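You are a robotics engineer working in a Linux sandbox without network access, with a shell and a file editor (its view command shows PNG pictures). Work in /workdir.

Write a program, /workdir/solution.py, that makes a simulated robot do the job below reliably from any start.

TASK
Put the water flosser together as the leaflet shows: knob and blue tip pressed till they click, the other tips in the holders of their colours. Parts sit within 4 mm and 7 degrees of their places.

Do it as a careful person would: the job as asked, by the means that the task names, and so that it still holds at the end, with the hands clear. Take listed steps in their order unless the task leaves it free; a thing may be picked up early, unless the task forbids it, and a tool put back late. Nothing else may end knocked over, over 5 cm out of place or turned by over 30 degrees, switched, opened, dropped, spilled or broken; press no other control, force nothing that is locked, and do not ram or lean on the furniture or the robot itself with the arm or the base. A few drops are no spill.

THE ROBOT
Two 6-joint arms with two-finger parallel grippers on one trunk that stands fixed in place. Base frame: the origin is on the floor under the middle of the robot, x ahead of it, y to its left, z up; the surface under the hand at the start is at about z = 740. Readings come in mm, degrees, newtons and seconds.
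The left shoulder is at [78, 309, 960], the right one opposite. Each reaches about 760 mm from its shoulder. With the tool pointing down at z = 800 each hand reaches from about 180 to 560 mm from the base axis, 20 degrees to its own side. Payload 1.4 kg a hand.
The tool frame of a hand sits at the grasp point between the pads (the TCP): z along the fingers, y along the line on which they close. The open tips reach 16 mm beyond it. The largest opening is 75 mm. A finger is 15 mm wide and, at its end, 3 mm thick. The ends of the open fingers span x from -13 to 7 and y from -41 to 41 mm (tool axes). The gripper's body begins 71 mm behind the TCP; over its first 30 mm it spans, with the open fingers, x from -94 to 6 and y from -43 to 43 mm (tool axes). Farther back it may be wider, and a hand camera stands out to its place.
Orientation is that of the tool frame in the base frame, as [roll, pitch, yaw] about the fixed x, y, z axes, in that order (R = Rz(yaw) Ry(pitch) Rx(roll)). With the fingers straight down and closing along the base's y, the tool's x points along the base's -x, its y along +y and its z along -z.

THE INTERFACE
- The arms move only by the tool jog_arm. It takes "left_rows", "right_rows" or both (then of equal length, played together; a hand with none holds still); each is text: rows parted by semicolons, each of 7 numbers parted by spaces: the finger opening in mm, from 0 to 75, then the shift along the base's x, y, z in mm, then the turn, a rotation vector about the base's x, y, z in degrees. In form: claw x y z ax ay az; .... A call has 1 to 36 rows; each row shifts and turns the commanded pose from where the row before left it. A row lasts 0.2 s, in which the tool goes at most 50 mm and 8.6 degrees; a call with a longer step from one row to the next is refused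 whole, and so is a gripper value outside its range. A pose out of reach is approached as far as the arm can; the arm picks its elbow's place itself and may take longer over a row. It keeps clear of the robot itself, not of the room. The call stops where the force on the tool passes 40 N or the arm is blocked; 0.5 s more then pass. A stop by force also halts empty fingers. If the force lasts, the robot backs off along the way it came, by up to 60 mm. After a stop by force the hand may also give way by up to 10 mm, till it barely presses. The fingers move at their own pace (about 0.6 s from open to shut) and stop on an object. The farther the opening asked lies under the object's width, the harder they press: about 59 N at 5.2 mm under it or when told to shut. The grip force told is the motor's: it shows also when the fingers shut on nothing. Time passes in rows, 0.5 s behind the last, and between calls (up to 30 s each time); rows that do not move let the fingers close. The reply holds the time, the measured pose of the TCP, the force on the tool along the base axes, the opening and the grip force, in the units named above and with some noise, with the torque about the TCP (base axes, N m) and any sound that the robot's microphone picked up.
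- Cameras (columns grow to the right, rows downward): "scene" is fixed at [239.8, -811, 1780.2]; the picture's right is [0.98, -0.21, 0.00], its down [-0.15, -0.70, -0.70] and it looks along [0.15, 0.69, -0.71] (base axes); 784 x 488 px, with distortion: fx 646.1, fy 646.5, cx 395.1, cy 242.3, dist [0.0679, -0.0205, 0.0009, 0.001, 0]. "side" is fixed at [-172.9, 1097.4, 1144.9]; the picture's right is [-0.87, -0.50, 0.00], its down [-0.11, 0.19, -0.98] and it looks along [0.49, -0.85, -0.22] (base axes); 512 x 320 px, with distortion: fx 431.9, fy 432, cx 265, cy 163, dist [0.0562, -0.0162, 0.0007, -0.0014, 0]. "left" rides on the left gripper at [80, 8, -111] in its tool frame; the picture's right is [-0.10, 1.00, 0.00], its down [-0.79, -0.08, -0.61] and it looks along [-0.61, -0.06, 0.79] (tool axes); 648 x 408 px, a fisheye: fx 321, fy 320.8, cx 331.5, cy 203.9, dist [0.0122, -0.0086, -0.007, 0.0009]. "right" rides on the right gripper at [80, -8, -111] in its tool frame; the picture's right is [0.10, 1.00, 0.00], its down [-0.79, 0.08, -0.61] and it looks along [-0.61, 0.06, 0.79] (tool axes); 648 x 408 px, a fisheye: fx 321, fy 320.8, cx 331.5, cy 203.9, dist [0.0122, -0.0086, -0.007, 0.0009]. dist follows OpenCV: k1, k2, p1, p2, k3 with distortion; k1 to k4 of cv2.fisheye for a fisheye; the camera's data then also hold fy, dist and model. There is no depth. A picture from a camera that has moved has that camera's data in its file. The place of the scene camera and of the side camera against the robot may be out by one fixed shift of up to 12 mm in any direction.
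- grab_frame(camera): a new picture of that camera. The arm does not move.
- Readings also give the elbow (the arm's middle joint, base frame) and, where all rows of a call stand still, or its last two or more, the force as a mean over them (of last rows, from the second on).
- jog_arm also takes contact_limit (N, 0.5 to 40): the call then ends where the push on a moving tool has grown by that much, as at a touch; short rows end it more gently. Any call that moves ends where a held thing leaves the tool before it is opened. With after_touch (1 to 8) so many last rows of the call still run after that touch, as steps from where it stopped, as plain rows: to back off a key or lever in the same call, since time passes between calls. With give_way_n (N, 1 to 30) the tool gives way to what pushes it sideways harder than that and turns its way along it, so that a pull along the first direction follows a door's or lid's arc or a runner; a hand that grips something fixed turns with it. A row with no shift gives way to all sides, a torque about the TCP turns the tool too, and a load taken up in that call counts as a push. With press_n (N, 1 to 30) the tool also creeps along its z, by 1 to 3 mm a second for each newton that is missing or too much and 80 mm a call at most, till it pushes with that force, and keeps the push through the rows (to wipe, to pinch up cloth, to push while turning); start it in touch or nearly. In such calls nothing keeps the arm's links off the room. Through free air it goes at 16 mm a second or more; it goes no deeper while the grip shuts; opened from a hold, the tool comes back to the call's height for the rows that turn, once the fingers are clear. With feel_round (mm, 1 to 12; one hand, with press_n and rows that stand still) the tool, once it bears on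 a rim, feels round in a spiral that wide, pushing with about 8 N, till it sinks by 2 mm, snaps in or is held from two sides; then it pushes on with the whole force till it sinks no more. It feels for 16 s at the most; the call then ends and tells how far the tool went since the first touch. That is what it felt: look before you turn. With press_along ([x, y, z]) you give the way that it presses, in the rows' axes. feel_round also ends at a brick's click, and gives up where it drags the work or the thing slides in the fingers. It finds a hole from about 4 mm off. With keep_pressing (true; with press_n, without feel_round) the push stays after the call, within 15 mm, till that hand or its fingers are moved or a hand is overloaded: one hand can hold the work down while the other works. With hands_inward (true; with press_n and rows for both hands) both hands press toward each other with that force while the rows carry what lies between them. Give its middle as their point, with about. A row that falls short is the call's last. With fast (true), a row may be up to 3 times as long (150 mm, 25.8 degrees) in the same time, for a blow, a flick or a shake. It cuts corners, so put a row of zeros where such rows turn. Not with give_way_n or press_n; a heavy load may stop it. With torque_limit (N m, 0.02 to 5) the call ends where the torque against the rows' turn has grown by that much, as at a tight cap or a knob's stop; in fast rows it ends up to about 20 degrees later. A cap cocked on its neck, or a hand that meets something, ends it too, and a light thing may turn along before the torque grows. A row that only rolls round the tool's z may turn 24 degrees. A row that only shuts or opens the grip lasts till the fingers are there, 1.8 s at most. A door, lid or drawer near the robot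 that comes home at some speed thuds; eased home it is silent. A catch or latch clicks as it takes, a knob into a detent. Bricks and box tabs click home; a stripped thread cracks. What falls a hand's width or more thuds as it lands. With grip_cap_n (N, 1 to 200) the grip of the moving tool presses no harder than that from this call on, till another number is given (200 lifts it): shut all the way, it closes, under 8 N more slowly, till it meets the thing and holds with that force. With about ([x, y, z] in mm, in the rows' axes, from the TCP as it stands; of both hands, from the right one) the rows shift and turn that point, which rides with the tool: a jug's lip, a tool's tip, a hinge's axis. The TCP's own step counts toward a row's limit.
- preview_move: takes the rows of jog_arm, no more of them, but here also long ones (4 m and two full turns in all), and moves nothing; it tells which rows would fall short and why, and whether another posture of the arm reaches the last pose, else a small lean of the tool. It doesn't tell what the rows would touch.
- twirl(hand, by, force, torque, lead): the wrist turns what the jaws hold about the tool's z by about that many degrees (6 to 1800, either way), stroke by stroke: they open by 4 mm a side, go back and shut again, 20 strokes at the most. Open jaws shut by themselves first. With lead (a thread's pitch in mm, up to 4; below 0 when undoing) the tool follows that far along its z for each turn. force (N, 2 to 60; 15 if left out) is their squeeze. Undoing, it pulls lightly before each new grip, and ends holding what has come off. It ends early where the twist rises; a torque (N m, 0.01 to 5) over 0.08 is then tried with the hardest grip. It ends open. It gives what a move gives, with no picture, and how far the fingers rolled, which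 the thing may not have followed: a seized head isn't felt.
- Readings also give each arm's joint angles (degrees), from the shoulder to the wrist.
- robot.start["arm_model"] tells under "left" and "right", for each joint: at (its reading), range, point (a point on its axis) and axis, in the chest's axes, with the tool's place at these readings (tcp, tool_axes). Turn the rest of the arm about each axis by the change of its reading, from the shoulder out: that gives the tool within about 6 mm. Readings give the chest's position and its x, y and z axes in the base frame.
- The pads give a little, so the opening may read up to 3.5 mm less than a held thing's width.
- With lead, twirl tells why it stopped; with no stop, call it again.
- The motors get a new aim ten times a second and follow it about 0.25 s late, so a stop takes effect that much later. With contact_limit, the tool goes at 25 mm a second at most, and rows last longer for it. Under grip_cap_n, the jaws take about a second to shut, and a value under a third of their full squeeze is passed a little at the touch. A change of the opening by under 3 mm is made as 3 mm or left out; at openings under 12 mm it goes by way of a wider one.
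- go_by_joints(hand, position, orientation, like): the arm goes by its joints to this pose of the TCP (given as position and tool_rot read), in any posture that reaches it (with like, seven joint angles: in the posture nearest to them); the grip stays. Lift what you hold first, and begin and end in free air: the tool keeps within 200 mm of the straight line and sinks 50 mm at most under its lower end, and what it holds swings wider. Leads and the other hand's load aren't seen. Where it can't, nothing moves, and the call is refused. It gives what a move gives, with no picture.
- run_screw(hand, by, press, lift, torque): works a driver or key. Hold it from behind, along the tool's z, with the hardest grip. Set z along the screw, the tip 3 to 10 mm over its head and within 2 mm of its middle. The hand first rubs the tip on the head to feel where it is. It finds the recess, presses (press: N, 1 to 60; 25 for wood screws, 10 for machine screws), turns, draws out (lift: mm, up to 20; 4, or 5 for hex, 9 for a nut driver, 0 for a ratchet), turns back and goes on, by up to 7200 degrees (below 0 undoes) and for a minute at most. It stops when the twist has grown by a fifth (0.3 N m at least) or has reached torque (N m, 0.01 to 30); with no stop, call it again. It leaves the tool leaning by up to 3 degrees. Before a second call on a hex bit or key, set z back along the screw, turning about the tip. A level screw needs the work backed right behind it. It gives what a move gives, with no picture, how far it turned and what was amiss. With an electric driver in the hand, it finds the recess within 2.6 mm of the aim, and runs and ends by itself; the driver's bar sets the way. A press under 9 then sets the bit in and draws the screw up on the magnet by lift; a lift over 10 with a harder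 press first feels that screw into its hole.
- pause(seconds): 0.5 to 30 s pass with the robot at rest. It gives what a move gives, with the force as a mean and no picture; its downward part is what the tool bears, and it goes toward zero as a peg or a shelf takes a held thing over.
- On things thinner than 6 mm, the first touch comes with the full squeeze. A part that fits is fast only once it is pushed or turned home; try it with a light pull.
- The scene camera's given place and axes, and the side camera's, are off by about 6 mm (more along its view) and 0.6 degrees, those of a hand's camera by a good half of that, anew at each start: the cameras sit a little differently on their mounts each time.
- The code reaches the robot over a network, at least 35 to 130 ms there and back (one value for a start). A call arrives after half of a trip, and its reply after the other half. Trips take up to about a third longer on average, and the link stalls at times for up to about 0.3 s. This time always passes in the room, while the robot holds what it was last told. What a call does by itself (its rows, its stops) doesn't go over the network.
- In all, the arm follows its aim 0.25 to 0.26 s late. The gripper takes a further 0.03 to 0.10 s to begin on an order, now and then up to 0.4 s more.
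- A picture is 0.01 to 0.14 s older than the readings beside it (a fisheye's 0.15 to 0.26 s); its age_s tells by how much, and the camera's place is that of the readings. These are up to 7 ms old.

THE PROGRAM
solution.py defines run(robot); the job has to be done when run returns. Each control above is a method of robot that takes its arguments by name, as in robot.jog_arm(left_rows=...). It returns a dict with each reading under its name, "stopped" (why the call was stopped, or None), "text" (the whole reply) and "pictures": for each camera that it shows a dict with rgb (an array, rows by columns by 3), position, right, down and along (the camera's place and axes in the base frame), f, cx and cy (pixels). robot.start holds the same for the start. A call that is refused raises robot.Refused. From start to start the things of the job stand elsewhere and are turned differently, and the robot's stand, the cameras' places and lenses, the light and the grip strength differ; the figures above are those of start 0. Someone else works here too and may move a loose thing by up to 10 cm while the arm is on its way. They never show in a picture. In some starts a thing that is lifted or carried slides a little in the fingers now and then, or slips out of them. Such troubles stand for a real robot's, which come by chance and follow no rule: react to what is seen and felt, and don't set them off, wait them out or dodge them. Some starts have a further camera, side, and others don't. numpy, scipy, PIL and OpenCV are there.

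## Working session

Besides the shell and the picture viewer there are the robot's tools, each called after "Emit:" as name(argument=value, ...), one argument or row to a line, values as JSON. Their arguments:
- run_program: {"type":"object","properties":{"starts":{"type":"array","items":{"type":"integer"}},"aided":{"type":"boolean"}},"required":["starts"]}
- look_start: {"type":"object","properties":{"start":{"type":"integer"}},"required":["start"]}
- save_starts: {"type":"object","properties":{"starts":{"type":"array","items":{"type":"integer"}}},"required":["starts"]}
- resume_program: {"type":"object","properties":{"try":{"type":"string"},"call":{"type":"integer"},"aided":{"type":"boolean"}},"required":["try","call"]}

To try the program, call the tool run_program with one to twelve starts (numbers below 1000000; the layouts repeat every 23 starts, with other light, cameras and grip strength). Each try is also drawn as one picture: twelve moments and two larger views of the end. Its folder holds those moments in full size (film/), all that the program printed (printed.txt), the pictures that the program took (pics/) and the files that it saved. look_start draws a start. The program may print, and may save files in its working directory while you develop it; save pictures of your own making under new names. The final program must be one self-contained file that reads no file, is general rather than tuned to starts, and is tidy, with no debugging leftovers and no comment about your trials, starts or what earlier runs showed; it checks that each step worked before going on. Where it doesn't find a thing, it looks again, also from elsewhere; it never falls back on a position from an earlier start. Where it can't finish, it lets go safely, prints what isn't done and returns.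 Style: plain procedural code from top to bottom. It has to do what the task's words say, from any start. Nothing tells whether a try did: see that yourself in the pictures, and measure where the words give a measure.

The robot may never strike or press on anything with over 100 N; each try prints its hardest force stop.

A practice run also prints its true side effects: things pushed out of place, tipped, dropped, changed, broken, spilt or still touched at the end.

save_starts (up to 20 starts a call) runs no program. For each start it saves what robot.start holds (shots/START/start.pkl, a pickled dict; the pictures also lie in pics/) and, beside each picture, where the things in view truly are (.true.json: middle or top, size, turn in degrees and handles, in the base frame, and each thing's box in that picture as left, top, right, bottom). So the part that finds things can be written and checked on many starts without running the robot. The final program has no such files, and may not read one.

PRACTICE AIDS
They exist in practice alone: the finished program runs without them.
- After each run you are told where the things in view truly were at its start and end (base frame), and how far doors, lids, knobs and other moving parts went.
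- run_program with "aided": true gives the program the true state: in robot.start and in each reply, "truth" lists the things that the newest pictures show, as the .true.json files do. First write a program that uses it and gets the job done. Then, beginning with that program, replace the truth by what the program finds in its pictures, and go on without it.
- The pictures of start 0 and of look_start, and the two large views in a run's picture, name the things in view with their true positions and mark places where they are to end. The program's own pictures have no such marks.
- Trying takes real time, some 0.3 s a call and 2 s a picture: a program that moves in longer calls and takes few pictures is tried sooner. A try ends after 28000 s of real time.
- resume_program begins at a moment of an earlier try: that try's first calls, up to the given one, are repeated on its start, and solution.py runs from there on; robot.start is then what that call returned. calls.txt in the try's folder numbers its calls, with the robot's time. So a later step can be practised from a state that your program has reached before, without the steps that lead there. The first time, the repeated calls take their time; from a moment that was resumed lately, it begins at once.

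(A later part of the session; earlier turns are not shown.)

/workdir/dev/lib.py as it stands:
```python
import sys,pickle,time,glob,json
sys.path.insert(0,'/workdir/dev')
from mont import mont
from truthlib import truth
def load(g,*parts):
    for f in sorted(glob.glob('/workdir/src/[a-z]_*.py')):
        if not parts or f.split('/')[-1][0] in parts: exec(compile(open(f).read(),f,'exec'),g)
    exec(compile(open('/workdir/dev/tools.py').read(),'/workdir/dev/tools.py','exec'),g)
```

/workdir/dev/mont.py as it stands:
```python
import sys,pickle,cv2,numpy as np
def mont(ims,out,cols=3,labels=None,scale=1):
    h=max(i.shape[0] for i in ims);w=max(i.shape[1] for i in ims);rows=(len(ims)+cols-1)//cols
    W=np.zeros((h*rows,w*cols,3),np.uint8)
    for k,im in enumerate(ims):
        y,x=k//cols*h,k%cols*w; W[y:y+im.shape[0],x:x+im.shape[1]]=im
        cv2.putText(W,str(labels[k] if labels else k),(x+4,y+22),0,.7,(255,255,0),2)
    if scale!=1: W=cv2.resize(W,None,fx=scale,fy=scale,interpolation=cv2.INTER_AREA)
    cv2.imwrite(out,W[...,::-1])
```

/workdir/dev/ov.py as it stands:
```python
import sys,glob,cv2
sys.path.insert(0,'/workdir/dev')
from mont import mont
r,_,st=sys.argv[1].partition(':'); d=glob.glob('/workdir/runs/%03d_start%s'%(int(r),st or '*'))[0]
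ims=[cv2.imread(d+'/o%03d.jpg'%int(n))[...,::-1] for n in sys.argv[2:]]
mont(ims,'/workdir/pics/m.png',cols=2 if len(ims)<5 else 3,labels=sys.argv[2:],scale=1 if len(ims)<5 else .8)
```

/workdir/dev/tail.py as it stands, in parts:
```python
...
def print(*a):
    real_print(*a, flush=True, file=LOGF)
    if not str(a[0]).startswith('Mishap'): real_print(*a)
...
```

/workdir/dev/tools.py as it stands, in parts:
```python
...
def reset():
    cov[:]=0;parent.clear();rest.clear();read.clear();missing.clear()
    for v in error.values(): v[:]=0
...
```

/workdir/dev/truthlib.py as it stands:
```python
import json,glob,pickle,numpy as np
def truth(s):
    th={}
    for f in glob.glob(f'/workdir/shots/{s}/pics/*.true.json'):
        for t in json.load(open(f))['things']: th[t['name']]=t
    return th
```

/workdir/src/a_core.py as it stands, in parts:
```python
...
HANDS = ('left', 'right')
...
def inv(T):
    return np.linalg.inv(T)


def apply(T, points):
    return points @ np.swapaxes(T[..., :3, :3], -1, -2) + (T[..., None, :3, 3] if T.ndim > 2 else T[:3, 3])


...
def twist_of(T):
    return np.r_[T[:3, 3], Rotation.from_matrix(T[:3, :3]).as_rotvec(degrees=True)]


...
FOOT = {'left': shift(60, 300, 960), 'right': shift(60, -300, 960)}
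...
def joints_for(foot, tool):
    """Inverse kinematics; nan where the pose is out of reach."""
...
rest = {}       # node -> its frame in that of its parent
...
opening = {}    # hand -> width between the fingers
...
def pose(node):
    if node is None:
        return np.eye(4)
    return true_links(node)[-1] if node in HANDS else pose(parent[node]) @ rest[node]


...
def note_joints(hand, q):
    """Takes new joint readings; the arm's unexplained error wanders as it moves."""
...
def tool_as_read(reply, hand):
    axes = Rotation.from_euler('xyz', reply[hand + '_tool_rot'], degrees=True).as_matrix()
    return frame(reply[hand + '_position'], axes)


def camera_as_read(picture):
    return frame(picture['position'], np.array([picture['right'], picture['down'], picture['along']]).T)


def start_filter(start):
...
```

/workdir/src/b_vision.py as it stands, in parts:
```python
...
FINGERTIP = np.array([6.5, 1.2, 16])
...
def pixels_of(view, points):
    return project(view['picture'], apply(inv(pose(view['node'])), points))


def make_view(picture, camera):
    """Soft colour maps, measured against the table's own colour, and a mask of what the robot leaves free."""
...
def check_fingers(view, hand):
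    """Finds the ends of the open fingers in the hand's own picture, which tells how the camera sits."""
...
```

View /workdir/pics/m.png

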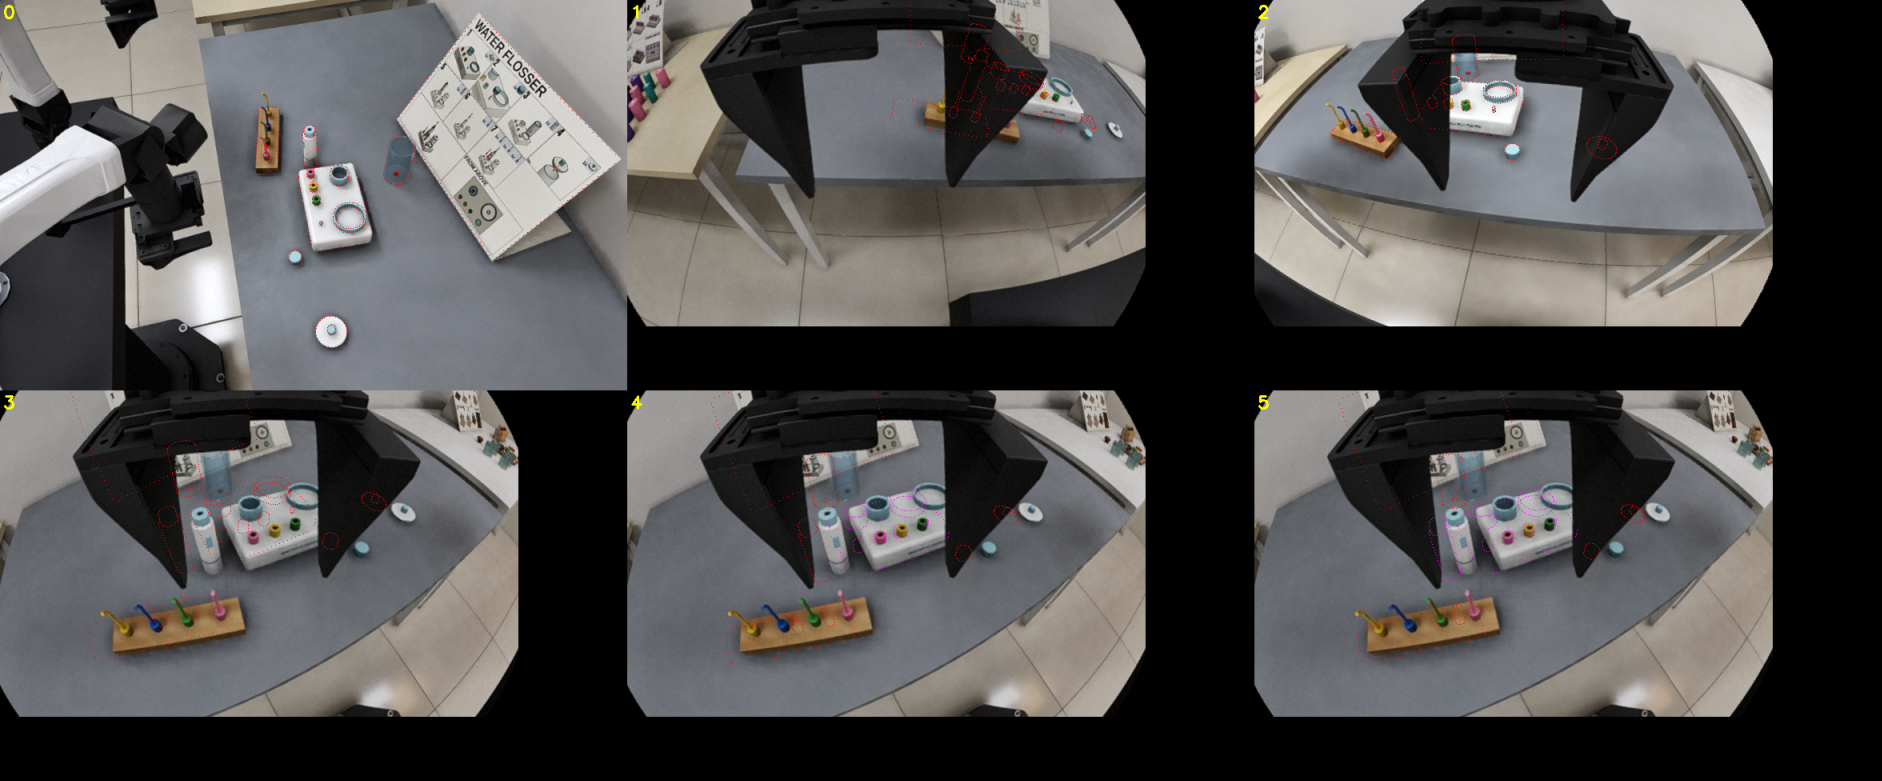

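```bash
cd /workdir/dev; python t_start.py 23:{106,107,108,110,111,112,113,114,115,116,117} 22:124 22:126 17:{100,101,102,103,104,105}
```

```text
23:106 [True, False] base:9/-1 block:6/-1 tank:12 wand:6 lid:11 knob:10 blue:6 green:6 yellow:5 pink:7
    l8/0 r8/0 r6/0 r7/0 r5/0 r5/0 base:6/-0 block:6/-0 tank:5 wand:5 lid:6 knob:6 blue:6 green:6 yellow:6 pink:6
23:107 [True, True] base:12/0 block:11/-0 tank:12 wand:11 lid:12 knob:11 blue:12 green:12 yellow:12 pink:12
    l6/0 r5/0 r3/0 r3/0 r2/1 l6/0 l7/0 l8/0 l8/0 l8/0 l8/0 l8/0 l8/0 l8/0 base:82/0!! block:6/-0 tank:7 wand:7 lid:7 knob:7 blue:7 green:7 yellow:7 pink:7
23:108 [False, True] base:15/-0 block:16/-0 tank:14 wand:14 lid:14 knob:14 blue:15 green:15 yellow:15 pink:14
    l9/0 r3/0 r4/0 r4/0 r4/0 r3/0 base:11/-0 block:12/-0 tank:12 wand:11 lid:11 knob:11 blue:11 green:11 yellow:11 pink:10
23:110 [True, True] base:9/1 block:7/1 tank:13 wand:11 lid:11 knob:10 blue:6 green:6 yellow:5 pink:6
    l7/0 r5/0 l6/0 l6/0 l6/0 l6/0 l5/0 base:9/1 block:8/1 tank:13 wand:11 lid:11 knob:10 blue:7 green:7 yellow:6 pink:8
23:111 [True, False] base:6/-0 block:8/-0 tank:9 wand:12 lid:10 knob:9 blue:11 green:10 yellow:NONE pink:10
    l10/0 r3/0 l1/0 l1/0 l1/0 l11/0 l1/0 l1/0 l1/0 l11/0 l1/0 l3/0 l2/0 l1/0 base:10/1 block:6/0 tank:6 wand:6 lid:6 knob:6 blue:7 green:7 yellow:6 pink:5
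23:112 [True, True] base:14/0 block:14/0 tank:14 wand:12 lid:13 knob:12 blue:15 green:14 yellow:15 pink:13
    l10/0 r4/0 l5/0 l6/0 l4/0 l4/0 l4/0 l4/0 l4/0 base:11/-0 block:10/-0 tank:11 wand:10 lid:11 knob:10 blue:11 green:11 yellow:11 pink:11
23:113 [True, True] base:6/-1 block:4/-0 tank:6 wand:7 lid:3 knob:4 blue:5 green:5 yellow:5 pink:4
    l9/0 r5/0 l6/0 l4/1 l9/1 l6/0 l5/0 l4/0 l4/0 base:60/7!! block:3/-0 tank:2 wand:2 lid:0 knob:2 blue:3 green:2 yellow:3 pink:2
23:114 [True, True] base:11/-0 tank:11 wand:13 lid:11 knob:11 blue:9 green:10 yellow:10 pink:9
    l10/0 r5/0 l3/0 l2/0 l2/0 l2/0 base:8/-0 tank:8 wand:8 lid:7 knob:7 blue:7 green:8 yellow:7 pink:7
23:115 [False, True] base:2/0 block:1/0 tank:2 wand:1 lid:6 knob:3 blue:1 green:1 yellow:1 pink:1
    l10/0 r3/0 l7/0 l7/0 l5/0 l3/0 base:2/0 block:4/0 tank:3 wand:4 lid:5 knob:5 blue:3 green:4 yellow:3 pink:3
23:116 [True, True] base:24/2!! block:11/2 tank:21 wand:17 lid:18 knob:17 blue:11 green:12 yellow:12 pink:13
    l10/0 r4/0 r3/0 r4/0 r2/0 r2/0 base:18/1 block:10/1 tank:15 wand:13 lid:15 knob:13 blue:9 green:9 yellow:8 pink:9
23:117 [True, True] base:11/-0 block:11/0 tank:12 wand:13 lid:11 knob:11 blue:11 green:11 yellow:12 pink:12
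    l10/0 r7/0 r3/0 r3/0 r3/0 r3/0 base:9/-0 block:9/-0 tank:10 wand:10 lid:10 knob:9 blue:9 green:9 yellow:10 pink:10
22:124 [True, False] base:15/-2 block:10/-1 tank:12 wand:13 lid:17 knob:19 blue:10 green:11 yellow:9 pink:11
    l8/0 r5/0 r6/0 r3/0 r3/0 r3/0 base:8/-1 block:5/-1 tank:6 wand:7 lid:10 knob:11 blue:5 green:6 yellow:5 pink:7
22:126 [True, True] base:4/0 block:7/1 tank:5 wand:6 lid:5 knob:6 blue:8 green:9 yellow:8 pink:8
    l8/0 r2/0 l4/0 l4/0 l3/0 l3/0 base:8/0 block:9/1 tank:8 wand:8 lid:8 knob:8 blue:9 green:11 yellow:9 pink:10
17:100 [True, True] base:11/-1 block:10/-1 tank:11 wand:10 lid:13 knob:11 blue:9 green:10 yellow:9 pink:10
    l8/0 r6/0 l4/0 l4/0 l3/0 l3/0 base:10/-1 block:8/-1 tank:9 wand:8 lid:11 knob:9 blue:7 green:8 yellow:8 pink:9
17:101 [True, True] base:9/-0 block:8/0 tank:9 wand:8 lid:7 knob:8 blue:9 green:12 yellow:8 pink:42!!
    l6/0 r4/0 l11/0 l11/0 l10/0 l10/0 base:4/-0 block:3/0 tank:3 wand:3 lid:4 knob:4 blue:3 green:4 yellow:3 pink:3
17:102 [True, True] base:13/-1 block:12/0 tank:14 wand:11 lid:11 knob:10 blue:11 green:12 yellow:11 pink:11
    l9/0 r10/0 r10/0 r11/0 r6/0 r10/0 base:7/-0 block:7/1 tank:9 wand:7 lid:8 knob:7 blue:6 green:7 yellow:7 pink:7
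17:103 [False, True] base:6/0 block:6/1 tank:6 wand:6 lid:7 knob:7 blue:6 green:7 yellow:7 pink:6
    l8/0 r6/0 r8/0 r8/0 r7/0 r7/0 r7/0 base:6/0 block:5/0 tank:6 wand:5 lid:6 knob:6 blue:7 green:7 yellow:7 pink:6
17:104 [True, True] base:12/0 block:11/0 tank:12 wand:11 lid:10 knob:NONE blue:NONE green:11 yellow:10 pink:10
    l8/0 r3/0 l8/1 l7/0 l7/0 l8/0 base:7/0 block:7/0 tank:8 wand:8 lid:7 knob:7 blue:7 green:7 yellow:8? pink:7
17:105 [True, True] base:18/1 block:20/1 leaflet:21/1 tank:17 wand:19 lid:18 knob:17 blue:20 green:19 yellow:20 pink:20
    l7/0 r5/0 l5/0 l4/0 l4/0 l4/0 base:15/1 block:17/1 leaflet:19/0 tank:15 wand:17 lid:16 knob:15 blue:18 green:17 yellow:18 pink:17
```

```bash
cd /workdir; grep -E "look (left|right)|Mishap|TAKE|claw|home|dragged" runs/023_start108/log.txt | sed -E 's/ kick.*//; s/  +/ /g' | head -64 | cut -c1-200
```

```text
[3] look left bas:0.5 blo:1.0 lea:0.6 lid:1.0 kno:1.0 blu:0.9 gre:0.9 yel:0.8 pin:0.8
[7] look right bas:0.5 tan:1.0 lid:0.9
[8] == TAKE base R50/30: 2.3 (array([503.3, 11.3, 94.9]), array([ 480., 0., -150.]))
[10] look right bas:0.9 lea:0.4 tan:1.0 kno:0.7 | in tool [ 67. 56.7 183.1] axis [-28. -0.8 -50. ]
[13] look right bas:0.9 lea:0.4 tan:0.9 kno:0.8 | in tool [ 38.2 54.5 124.1] axis [-28.2 -0. -49.9]
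[15] look right bas:0.8 lea:0.3 tan:0.8 kno:0.9 | in tool [42. 55.8 81.9] axis [-28.8 -0.4 -49.5]
[17] look right bas:0.8 lea:0.3 tan:0.8 | in tool [43.6 54.2 52.2] axis [-28.8 0. -49.5]
[18] claw (0, 200) 39.8 51.0
[19] look right bas:0.8 lea:0.3 tan:0.9 | at [0. 0. 0.] lean 0.0 sd [0. 0. 0.] | in tool [44. 53.3 52.3] axis [-29.1 0.2 -49.3]
[23] claw (55.8,) 55.8 0.2
[25] look right bas:0.8 blo:0.7 lea:0.6 wan:0.6 lid:1.0 kno:0.8 pin:1.0 | in tool [ 45.8 55.8 120. ] axis [-30.2 -0.5 -48.7]
[26] dragged [ 483.5 1.5 -154.3] 
[26] == TAKE base L50/30: 1.3 (array([ 483.5, 1.5, -154.3]), array([ 480., 60., -100.]))
[29] look left bas:0.9 lea:0.3 tan:0.9 | in tool [ 95. -45.6 182.6] axis [-29.1 0.7 -49.4]
[32] look left bas:0.9 lea:0.4 tan:0.7 kno:0.9 | in tool [ 48.6 -50.4 117.3] axis [-28.2 0.4 -49.9]
[34] look left bas:0.9 lea:0.3 tan:0.7 kno:0.9 | in tool [ 44.5 -52.8 79.8] axis [-27.9 -0.1 -50. ]
[36] look left bas:0.9 lea:0.3 tan:0.7 kno:1.0 | in tool [ 47.3 -50.6 47.6] axis [-28.3 -0.2 -49.8]
[37] claw (0, 200) 0.0 34.3
Mishap: the fingers missed the base
[38] claw (16.0,) 16.0 0.0
[39] == TAKE base R50/40: 1.8 (array([ 483. , 1.5, -154.3]), array([ 480., 60., -100.]))
[42] look right bas:0.5 blo:0.7 lea:0.6 wan:0.5 kno:0.9 | in tool [118.4 8.6 146.9] axis [-36.7 -0.3 -44. ]
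[45] look right bas:0.9 lea:0.6 wan:0.5 lid:0.3 | in tool [78. 8.3 92.4] axis [-37. 0.3 -43.8]
[47] look right bas:0.9 lea:0.6 wan:0.5 | in tool [75.6 10.8 51.9] axis [-36.7 -0.2 -44. ]
[49] look right bas:0.9 lea:0.5 wan:0.4 | in tool [74.2 11.6 22.4] axis [-36.6 -0.2 -44.1]
[50] claw (0, 200) 39.0 51.5
[51] look right bas:0.8 lea:0.5 wan:0.5 | at [0. 0. 0.] lean 0.0 sd [0. 0. 0.] | in tool [76.7 11.1 22.1] axis [-36.9 0. -43.8]
[54] claw (55.0,) 55.0 0.0
[56] look right bas:0.9 blo:0.9 lea:0.6 wan:0.4 lid:0.9 kno:1.0 blu:0.9 gre:0.9 yel:0.8 pin:1.0 | in tool [79.2 12.9 89.7] axis [-37.1 -0.1 -43.7]
[57] dragged [ 485.1 50.4 -102.9] 
[57] == TAKE knob L 4/30: 5.7 
[60] look left bas:0.9 lea:0.5 tan:0.2 wan:0.6 kno:1.0 | in tool [ 39.2 -2.9 156. ] axis [-28.7 0. -49.6]
[63] look left bas:0.9 lea:0.4 wan:0.4 kno:0.9 | in tool [ 4.1 -2. 94.2] axis [-28.7 -0.3 -49.6]
[65] look left bas:0.9 lea:0.3 wan:0.3 kno:0.9 | in tool [ 5.7 -1.7 54.6] axis [-29.1 0.1 -49.4]
[67] look left bas:0.5 lea:0.1 kno:0.6 | in tool [ 6.1 -2.1 23.7] axis [-29.2 -0. -49.3]
[79] home [-2.5 -1.2 -2.6] calls 12 res [ 3.3 -0.5 1.7]
[80] look left bas:0.3 lea:0.2 kno:0.5 | in tool [ 6.4 0.7 21.7] axis [-29.3 -0.9 -49.3]
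[92] home [-2.6 1.4 -1. ] calls 12 res [ 1.7 -0.5 1.9]
[93] look left bas:0.5 lea:0.1 kno:0.6 | in tool [ 6.1 0.3 22.8] axis [-29. -0.8 -49.4]
[105] home [-2.1 0.9 -1.9] calls 12 res [ 2.2 -2.2 0.4]
[106] look left bas:0.5 lea:0.1 kno:0.5 | in tool [ 5.8 0.3 21.3] axis [-28.8 -1. -49.5]
[107] claw (0, 200) 0.0 29.3
Mishap: the fingers missed the knob
[108] claw (16.0,) 16.0 0.2
[109] == TAKE knob L 4/30: 8.1 
[111] look left bas:0.9 lea:0.5 wan:0.6 kno:1.0 | in tool [ 36.5 -8.1 153. ] axis [-28.8 -0. -49.5]
[114] look left bas:0.9 lea:0.3 wan:0.4 kno:0.9 | in tool [-1.5 -1.9 92.9] axis [-28. 0. -50.]
[116] look left bas:0.9 lea:0.3 wan:0.3 kno:0.9 | in tool [ 3.6 -0.4 54. ] axis [-28.7 -0.2 -49.6]
[118] look left bas:0.5 | in tool [ 5.1 1.3 21.3] axis [-29. -0.2 -49.4]
[130] home [-1.5 2.1 -0.1] calls 12 res [ 1.3 -0.8 1.4]
[131] look left bas:0.5 | in tool [ 4.6 0.3 22.3] axis [-28.8 0. -49.5]
[132] claw (0, 200) 0.0 29.4
Mishap: the fingers missed the knob
[133] claw (16.0,) 16.0 0.0
[134] == TAKE knob L 4/30: 8.8 
[136] look left blo:0.6 lea:0.5 wan:0.5 kno:1.0 | in tool [ 40. -19.7 148.9] axis [-28.6 1.6 -49.6]
[139] look left bas:0.7 lea:0.4 kno:0.9 | in tool [ 2.8 -2.5 94.8] axis [-28.4 0.4 -49.7]
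[141] look left bas:0.7 lea:0.3 wan:0.5 kno:0.9 | in tool [-0.2 1.6 57.6] axis [-28.3 0.4 -49.8]
[143] look left bas:0.4 lea:0.3 wan:0.4 kno:0.8 | in tool [ 4. -0.7 21.5] axis [-28.5 -0.6 -49.7]
[146] home [-0.8 -1.4 0.2] calls 3 res [ 0.6 -0.2 0.3]
[147] look left bas:0.4 lea:0.2 wan:0.5 kno:0.7 | in tool [ 4.4 -0.9 21.1] axis [-28.6 -0.6 -49.6]
[159] home [-1.2 -1.8 0.4] calls 12 res [1.3 0.1 0.6]
[160] look left bas:0.4 lea:0.3 wan:0.4 kno:0.8 | in tool [ 3.2 -1.4 21.7] axis [-27.8 -0.4 -50.1]
[169] home [-0.1 -1.8 0.3] calls 9 res [0. 0.5 0.6]
```

```bash
cd /workdir; python dev/ov.py 23:108 34 36 42 67 106 131 ; grep -E "fingers|^\[1[6-9][0-9]\]" runs/023_start108/log.txt | cut -c1-200 | head -50
```

```text
[0] fingers left False
[0] fingers right True
[4] fingers left True
[8] fingers right True
Mishap: the fingers missed the base
Mishap: the fingers missed the knob
Mishap: the fingers missed the knob
[160] look left bas:0.4 lea:0.3 wan:0.4 kno:0.8 | in tool [ 3.2 -1.4 21.7] axis [-27.8  -0.4 -50.1]
[169]    home [-0.1 -1.8  0.3] calls 9 res [0.  0.5 0.6] kick [1.2 0.4 1.  1.8 1.7 2. ] rub [0.3 0.1 0.2 1.  0.8 0.7] dr [-0.  -0.9  0.9 -0.4 -0.1  0. ]
[170] look left bas:0.4 lea:0.3 wan:0.4 kno:0.8 | in tool [ 3.  -1.5 22.7] axis [-27.5  -0.6 -50.3]
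[171]    claw (0, 200) 0.0 29.5
Mishap: the fingers missed the knob
[172]    claw (16.0,) 16.0 0.0
[173]    drive l n4 go [-30.4 -16.6  61.5] res [-2.6  0.2 -2.7] dq [-0.06  0.06  0.38  0.15  0.19  0.08] F [ 9.5 -4.3 -0.8]
[173] == TAKE base L50/20: 1.1 (array([ 484.4,   49.8, -102.4]), array([ 460.,  -20., -120.]))
[174]    drive l n3 go [-74.3  27.6 123. ] res [-2.1  0.  -2.7] dq [-0.14  0.31 -0.01  0.46 -0.15 -0.18] F [ 7.4 -4.9  1.7]
[175] look left bas:0.9 lea:0.4 tan:0.9 wan:0.5 kno:0.9 | in tool [ 57.7 -48.9 192.1] axis [-19.8   0.4 -53.8]
[176] look scene bas:0.9 lea:1.0 tan:0.9 wan:0.7 lid:0.9 kno:1.0
[177]    drive l n4 go [ -0.1   6.7 -67.5] res [ 0.5 -1.3  3.3] dq [-0.2  -0.52  0.19 -0.32 -0.24 -0.  ] F [-0.8 -1.1  2.3]
[178] look left bas:0.9 lea:0.4 tan:0.9 wan:0.5 kno:0.9 | in tool [ 33.9 -53.7 133.4] axis [-20.    0.1 -53.7]
[179]    drive l n3 go [ 13.1  -4.1 -39.9] res [1.  1.3 2. ] dq [ 0.18 -0.44  0.35 -0.33 -0.    0.04] F [-6.2  2.   1.1]
[180] look left bas:0.9 lea:0.3 tan:0.6 wan:0.4 kno:0.9 | in tool [ 33.2 -55.6  92.7] axis [-19.8   0.  -53.8]
[181]    drive l n2 go [ 10.1  -5.1 -31.4] res [-2.9  0.4 -1.5] dq [-0.14 -0.1   0.47  0.1  -0.18 -0.18] F [-6.7  3.1  0.2]
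[182] look left bas:0.9 lea:0.3 tan:0.1 wan:0.4 | in tool [ 28.  -54.6  58.9] axis [-19.1   0.1 -54. ]
[183]    home [ 2.9 -1.4  2.1] calls 1 res [ 1.  -0.1  1.3] kick [ 0.9 -0.1  1.   1.8  1.7  2. ] rub [0.4 0.3 0.2 0.7 0.9 0.7] dr [ 0.  -0.8  0.6 -0.4 -0.1  0. ]
[184] look left bas:0.9 lea:0.3 wan:0.4 | in tool [ 35.5 -53.8  60.1] axis [-20.5  -0.1 -53.5]
[185]    claw (0, 200) 38.6 51.0
[186] look left bas:0.9 lea:0.2 wan:0.4 | at [0. 0. 0.] lean 0.0 sd [0. 0. 0.] | in tool [ 35.3 -60.2  59.4] axis [-20.4   0.6 -53.6]
[187]   !! jog_arm stopped in row 18 (left hand): the held thing left the tool; the commanded pose is now the measured one []
[188] bearings [ 0.  -0.   0.  -0.  -0.1  0. ]
[189]    claw (16.0,) 16.0 0.1
[190]    drive l n4 go [-19.6  13.3  65.9] res [-1.   0.2  0.6] dq [-0.02 -0.16  0.13  0.12  0.08 -0.01] F [-0.1  0.8 -2.6]
[191]    drive l n3 go [-99.  193.2  92.7] res [-1.3  1.9  0. ] dq [ 0.17 -0.79  1.03 -0.61 -0.2  -0.02] F [ 5.  -2.3  2. ]
[192] look left bas:0.7 blo:0.9 lea:0.6 lid:1.0 kno:1.0 blu:0.9 gre:0.9 yel:0.8 pin:0.9 | in tool [-179.4 -170.4  232.5] axis [ -1.    0.2 -57.3]
[193] look scene bas:0.9 blo:0.9 lea:1.0 tan:0.7 wan:0.8 lid:0.9 kno:1.0 blu:0.7 gre:0.8 yel:0.7 pin:1.0
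[193] fingers left False
[193] survey 
[193] == STEP knob False
[193] == TAKE knob L 4/40: 6.5 
[194]    drive l n3 go [209.8 -84.7 -86.4] res [ 0.2 -0.3  2.7] dq [-0.13 -1.14  1.64 -1.45 -0.42 -0.27] F [-8.5  0.8  0. ]
[195] look left lid:0.5 kno:1.0 | in tool [ 64.6   5.2 141.4] axis [-37.1   0.6 -43.7]
[196] look scene bas:0.9 blo:0.8 lea:1.0 tan:0.9 wan:0.7 lid:1.0 kno:1.0 blu:0.7 gre:0.8 pin:1.0
[197]    drive l n5 go [ 14.   13.5 -82.9] res [-0.8 -0.  -1.5] dq [-0.07 -0.35  0.97 -0.59 -0.21 -0.24] F [-10.6   0.1   1.2]
[198] look left bas:0.6 lea:0.2 lid:1.0 kno:0.9 | in tool [ 3.9  6.2 85.8] axis [-36.9  -1.3 -43.8]
[199]    drive l n2 go [  7.6 -19.  -24.4] res [ 3.2 -1.5  1.5] dq [-0.08  0.26 -0.71 -0.35 -0.01 -0.18] F [-1.3  0.3  1.4]
[536] fingers left True
[540] fingers right False
```

View /workdir/pics/m.png

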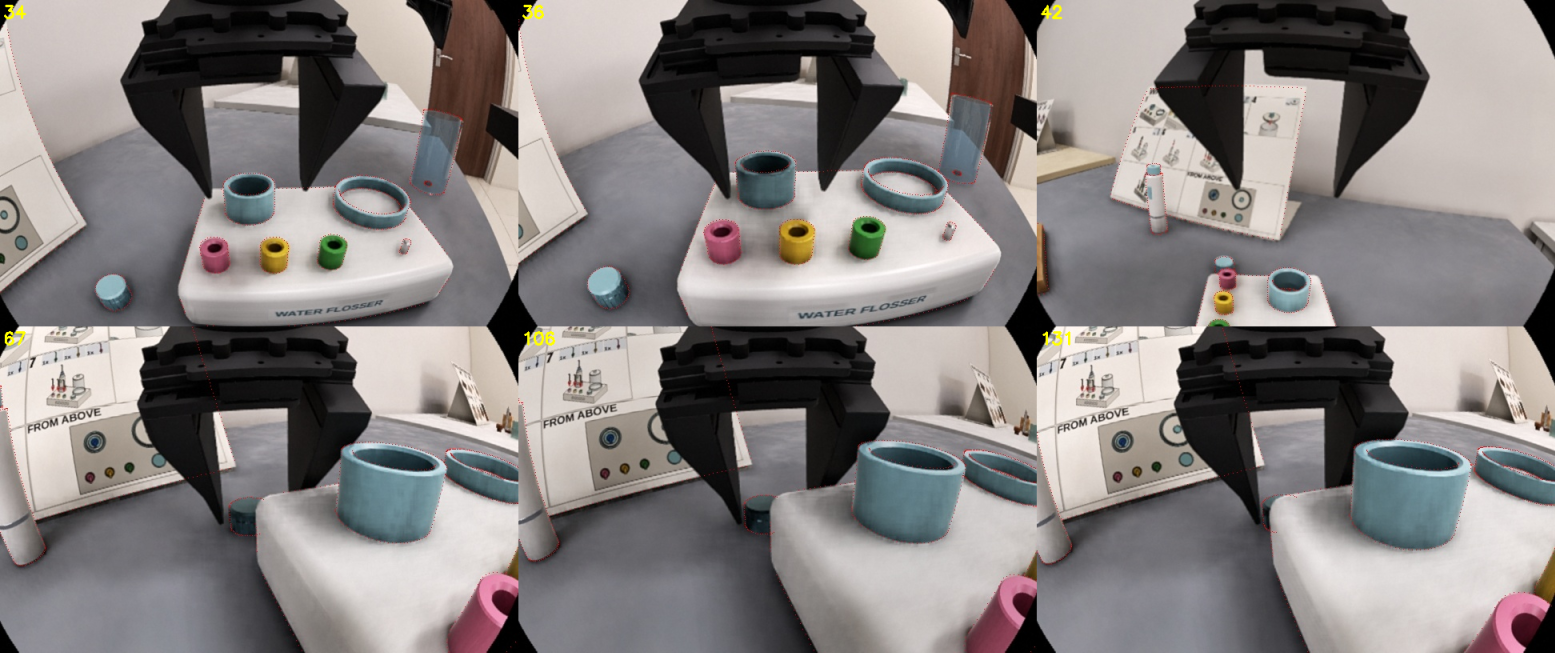

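```bash
cd /workdir/dev; cat > x4.py <<'E'
from lib import *
load(globals(),'a','b')
for d in sorted(glob.glob('/workdir/runs/02[23]_*')):
    log,states,ev=pickle.load(open(d+'/log.pkl','rb')); start=log[0][2]
    for hand in HANDS:
        nom=inv(tool_as_read(start,hand))@camera_as_read(start['pictures'][hand])
        out=[]
        for s in (states[4],states[-1]):
            c,p,r,e,m=s[2][0]; out.append(twist_of(inv(nom)@r[hand+' camera']))
        print(d[-3:],hand[0],out[0].round(1),out[1].round(1),'off',e[hand+' offset'].round(1),'sag',e[hand+' sag'].round(1),'foot',twist_of(inv(FOOT[hand])@r[hand+' foot']).round(1))
E
python x4.py
```

```text
124 l [-3.3 -2.2 -0.3 -0.4 -0.2  0.1] [-4.5 -1.9 -1.1 -0.3  0.2  0.3] off [ 0.3  0.1  0.  -1.5  3.8 -1.7] sag [ 0.  -0.1  0.2  2.3 -0.1  0. ] foot [-4.9 12.5  3.7  0.7  0.   0.3]
124 r [-0.4 -2.  -0.2  0.1 -0.1 -0.1] [-0.6 -1.5 -0.9  0.2 -0.1 -0.1] off [-0.2  0.4 -0.2  0.8  0.  -3.8] sag [0.  0.3 1.2 2.9 0.  0. ] foot [ 0.6 10.6  2.8 -0.1 -0.4 -0.2]
126 l [-2.5 -2.8 -3.5  0.2  0.3 -0.1] [-1.9 -3.7 -2.1 -0.1  0.  -0.4] off [ 0.2 -0.8  0.6  2.8  0.9 -1.7] sag [ 0.   0.4 -0.9  3.6 -0.1  0. ] foot [ 4.7 -0.4 -1.   0.3  0.3  0.1]
126 r [ 0.9  0.6 -2.9 -0.2  0.1 -0.1] [ 0.9  0.6 -2.9 -0.2  0.1 -0.1] off [-0.3 -0.  -0.7 -1.9  0.1  0.8] sag [ 0.   0.  -0.3  0.1 -0.   0. ] foot [-19.2   0.2  -2.3  -0.6  -0.8  -0.3]
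106 l [-0.6 -1.3  0.6 -0.6 -0.  -0.1] [-0.6  0.5  0.6  0.  -0.  -0.1] off [ 0.5  0.2 -0.1  4.1  3.9 -2.5] sag [ 0.   0.1  1.3  1.2 -1.5  0. ] foot [12.9  2.4 -0.   0.5 -0.3  0.5]
106 r [ 2.6 -3.6  3.9 -0.1  0.  -0.4] [ 3.2 -2.8  3.1  0.1 -0.1 -0.5] off [-0.   0.3 -0.2  0.8 -0.   1.5] sag [ 0.   0.1  1.6  2.  -0.2  0. ] foot [ 0.7 -4.   2.8 -0.1 -0.1 -0. ]
107 l [-0.4 -1.1  5.3 -0.2  0.   0.2] [ 11.1   9.8  32.1   3.5   0.  -11.9] off [ 1.  -0.5 -0.6 -4.8 -1.1 13.6] sag [ 0.  -4.2 -0.1  0.6  0.3  0. ] foot [-50.2 -18.5  19.2   5.2   1.7   1. ]
107 r [-0.6 -2.2  0.5  0.   0.  -0. ] [ 2.1 -0.8  6.8 -0.2 -2.   2.7] off [ 0.3 -0.7  0.4  1.7  2.1 -3.7] sag [ 0.   0.8  0.3  0.6 -0.1  0. ] foot [-1.1 10.5  2.6 -0.1 -0.1  0.3]
108 l [ -4.    4.3 -28.    0.1  -0.2  -0.2] [ -0.9   3.4 -10.8   0.6   0.2  -1.2] off [ 0.2  0.  -0.1 -1.7  0.9 -1.9] sag [ 0.   0.5 -0.3  2.5  4.4  0. ] foot [ 2.8  9.1 -3.4  0.1 -0.5  0.2]
108 r [-0.1  0.  -1.8 -0.1 -0.3  0.4] [ 0.3  0.8 -2.6  0.2 -0.4  0.4] off [ 0.1 -0.4 -0.2 -2.9  1.   2.6] sag [ 0.   0.5  0.8  2.2 -0.5  0. ] foot [-4.7  6.4  2.5  0.   0.1  0.1]
109 l [ 1.3 -4.3  9.  -0.5 -0.1 -0.2] [ 2.9 -3.5  9.2 -0.2 -0.7 -0.4] off [ 0.6 -0.3 -0.   1.9 -0.5 -2.7] sag [ 0.   1.7  0.4 -2.5 -2.9  0. ] foot [-4.3  9.7 -4.1 -1.8 -1.6  0.7]
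109 r [ 0.6  0.6 -3.5 -0.1 -0.1 -0. ] [ 1.5  1.  -4.7 -0.  -0.4 -0.2] off [ 0.6  0.9 -0.8 -3.1  0.5 -1.6] sag [ 0.  -0.4  0.6  3.  -0.8  0. ] foot [-14.6   8.2   3.1  -0.3  -0.3   0.6]
110 l [-0.8 -0.2 17.5  0.  -0.9  2.9] [ 2.1 -2.4 12.5 -1.1 -1.7  2. ] off [ 0.6 -0.4  0.6 -1.  -0.7 -1.1] sag [ 0.   1.1  0.7  6.3 -3.2  0. ] foot [ 0.1  0.4  5.5 -0.2 -0.7  0.6]
110 r [-0.3 -0.6 -2.7 -0.1 -0.3 -0.1] [-1.4 -1.2 -3.1 -0.3  0.1  0.1] off [ 0.1 -0.1 -0.  -1.  -0.9  2. ] sag [ 0.   0.5  0.8  2.7 -0.1  0. ] foot [ 6.6  1.8  4.  -0.4 -0.4  0.1]
111 l [-0.2  0.1 25.8 -2.1  2.2 -5.4] [-5.9  1.1  6.7 -0.5  1.7 -1.7] off [-0.3  0.2 -0.   2.2 -1.3  1.5] sag [ 0.   0.3 -0.2  1.2 -4.6  0. ] foot [ 8.6  2.6  3.9  0.1 -0.3 -0.3]
111 r [ 2.2 -2.8  2.4 -0.   0.  -0.1] [ 2.5 -3.1  2.4 -0.2 -0.1 -0.2] off [-0.1 -0.1  0.3  2.1 -0.2 -1. ] sag [ 0.  -0.   0.1  0.  -0.   0. ] foot [12.4  7.   0.8 -0.  -0.1 -0.1]
112 l [-1.7 -0.1 -6.1 -0.2 -0.  -0.4] [-2.4  0.7 -6.3  0.1  0.3 -0.3] off [ 0.5  0.   0.4 -0.5  2.6 -0.8] sag [ 0.   0.3  0.7  3.3 -1.2  0. ] foot [-9.4  8.1  4.3  0.5 -0.3  0.5]
112 r [-0.1 -1.5  7.3 -0.1 -0.   0.1] [ 1.4 -1.8  6.8 -0.3 -0.5 -0.1] off [ 0.2  0.8 -0.   3.4 -0.6 -0.4] sag [ 0.  -0.5  0.2  2.6  0.   0. ] foot [ 5.4  3.2  2.  -0.5 -0.3  0.2]
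113 l [ 0.5  0.4 -0.1  0.2 -0.1  0.1] [ 0.1 -0.4 -0.1 -0.1 -0.   0.3] off [-0.4  0.8  0.3  0.4 -1.   0.8] sag [ 0.   0.   0.4  4.5 -0.8  0. ] foot [ 5.5  1.4  3.4  0.3 -0.7 -0.4]
113 r [ 0.1 -3.6  1.2  0.3  0.3  0.1] [ 0.4 -3.7  1.3  0.3  0.2  0.1] off [-0.4  0.1  0.6  3.7 -2.1 -1.1] sag [0.  0.1 0.2 0.1 0.  0. ] foot [15.7 -0.   1.5  0.2  0.2 -0.4]
114 l [-2.6  2.9 -2.8 -0.  -0.1  0.1] [-3.8  2.3 -4.2 -0.3  0.2  0.3] off [-0.   0.5  0.1  1.8 -0.1 -2.3] sag [ 0.   0.3  1.1  3.6 -0.3  0. ] foot [17.3 -1.4  2.4  0.  -0.6 -0. ]
114 r [-0.8  0.4  2.7 -0.1 -0.4 -0.1] [-1.1  0.   2.2 -0.3 -0.3 -0. ] off [ 0.1  0.9 -0.3  0.4  2.6  1.9] sag [ 0.   0.1  0.5  1.9 -0.1  0. ] foot [ 6.7 -0.3  6.6 -0.2 -0.3  0.1]
115 l [-0.4  3.3  0.5  0.5  0.1  0. ] [ 0.3  2.9 -0.9  0.2 -0.1 -0.1] off [ 0.2  0.2  0.1  2.  -0.4 -2. ] sag [ 0.   0.5  1.5  2.7 -0.   0. ] foot [ 4.5 -6.2  1.3  0.2 -0.6  0.2]
115 r [ 2.3  2.1 -7.6 -0.1 -0.1  0. ] [ 2.9  1.3 -8.4 -0.5 -0.3 -0.1] off [ 0.1 -0.2  0.6 -1.7  0.2 -0.6] sag [ 0.  -0.7  0.8  1.4  0.1  0. ] foot [-7.8 -2.8 -0.2 -0.1 -0.3  0.1]
116 l [ 0.6  1.   0.1  0.1  0.  -0.1] [-2.2 -0.3  8.  -1.   2.4 -3. ] off [ 0.6  1.6 -1.4  3.   1.7  2.5] sag [ 0.  -0.4  1.   2.1 -0.7  0. ] foot [ 6.7 -0.9  9.5  1.1 -0.2  0.6]
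116 r [  3.8  -4.7 -11.9  -0.2  -0.3  -0.1] [  6.2  -3.7 -11.9  -0.2  -1.5   1. ] off [ 0.2 -0.6  0.4  1.1 -2.1 -2.5] sag [ 0.   0.6  2.4  0.3 -4.5  0. ] foot [23.9 -4.7  4.7 -0.6 -0.1  0.2]
117 l [-0.3  1.2 -1.8 -0.2  0.1  0.2] [ 1.1  1.2 -2.7 -0.3 -0.4 -0. ] off [ 0.4  1.5 -0.4  2.4  1.3  1.3] sag [ 0.   0.   1.8  2.7 -1.5  0. ] foot [ 4.   2.8  4.7  0.2 -1.   0.4]
117 r [ 1.4 -1.3 -2.7  0.2 -0.3 -0.4] [ 0.9 -1.9 -3.  -0.  -0.1 -0.3] off [ 0.   0.3 -0.3 -1.3 -0.5 -1.7] sag [ 0.   0.1  0.3  4.8 -1.1  0. ] foot [-13.3   4.1   4.1  -0.4  -0.   -0. ]
```

```bash
cd /workdir/dev; cat > x5.py <<'E'
from lib import *
load(globals(),'a','b')
ims=[];lab=[]
for a in sys.argv[1:]:
    st,n,hand=a.split(','); n=int(n); hand={'l':'left','r':'right'}[hand]
    d=glob.glob('/workdir/runs/02[23]_start'+st)[0]
    log=pickle.load(open(d+'/log.pkl','rb'))[0]; reset(); start_filter(log[0][2])
    for name,k,r in log[1:n]:
        if name!='grab_frame':
            for h in HANDS: note_joints(h,joints_for(FOOT[h],tool_as_read(r,h))); opening[h]=r[h+'_grip_width']
    view=make_view(log[n][2]['pictures'][hand],hand); T=pose(hand)
    dark=view['colours'][:408]
    for side in (-1,1):
        end=(FINGERTIP+[0,opening[hand]/2,0])*[1,side,1]; p=pixels_of(view,apply(T,end[None]))[0]
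        M=np.array([[2.2,0,110-2.2*p[0]],[0,2.2,110-2.2*p[1]]])
        im=cv2.warpAffine(view['picture']['rgb'],M,(220,220),flags=cv2.INTER_CUBIC); im=(255*(im/255.)**.6).astype(np.uint8); cv2.circle(im,(110,110),2,(255,0,0),-1)
        dk=np.dstack([cv2.warpAffine(dark,M,(220,220))*255]*3).astype(np.uint8)
        ims+=[np.ascontiguousarray(im[::-1,::-1]),np.ascontiguousarray(dk[::-1,::-1])]; lab+=[a,'']
    nom=rest[hand+' camera']; print(a,check_fingers(view,hand),twist_of(inv(nom)@rest[hand+' camera']).round(1))
mont(ims,'/workdir/pics/m.png',cols=8,labels=lab)
E
python x5.py 108,0,l 108,3,l 110,0,l 110,3,l 111,0,l 111,3,l 116,0,r 116,7,r 109,0,l 107,22,l
```

```text
108,0,l False [-0.  0.  0. -0.  0.  0.]
108,3,l True [ -3.6   4.4 -28.2   0.1  -0.2  -0.1]
110,0,l True [ 0.3 -2.3  6.6  0.   0.1 -0.2]
110,3,l True [-4.3  1.2 27.1 -0.1 -0.8  4.9]
111,0,l True [ 3.3  3.2 27.4 -0.7  1.  -6.1]
111,3,l True [-3.3  0.8  2.4 -0.1 -0.2  0.1]
116,0,r True [  2.5  -3.5 -11.1   0.3   0.1   0.1]
116,7,r True [  2.5  -3.6 -11.    0.3   0.1   0. ]
109,0,l False [ 0. -0.  0.  0. -0. -0.]
107,22,l True [ 4.9  0.7 25.4 -0.5  0.9 -4.4]
```

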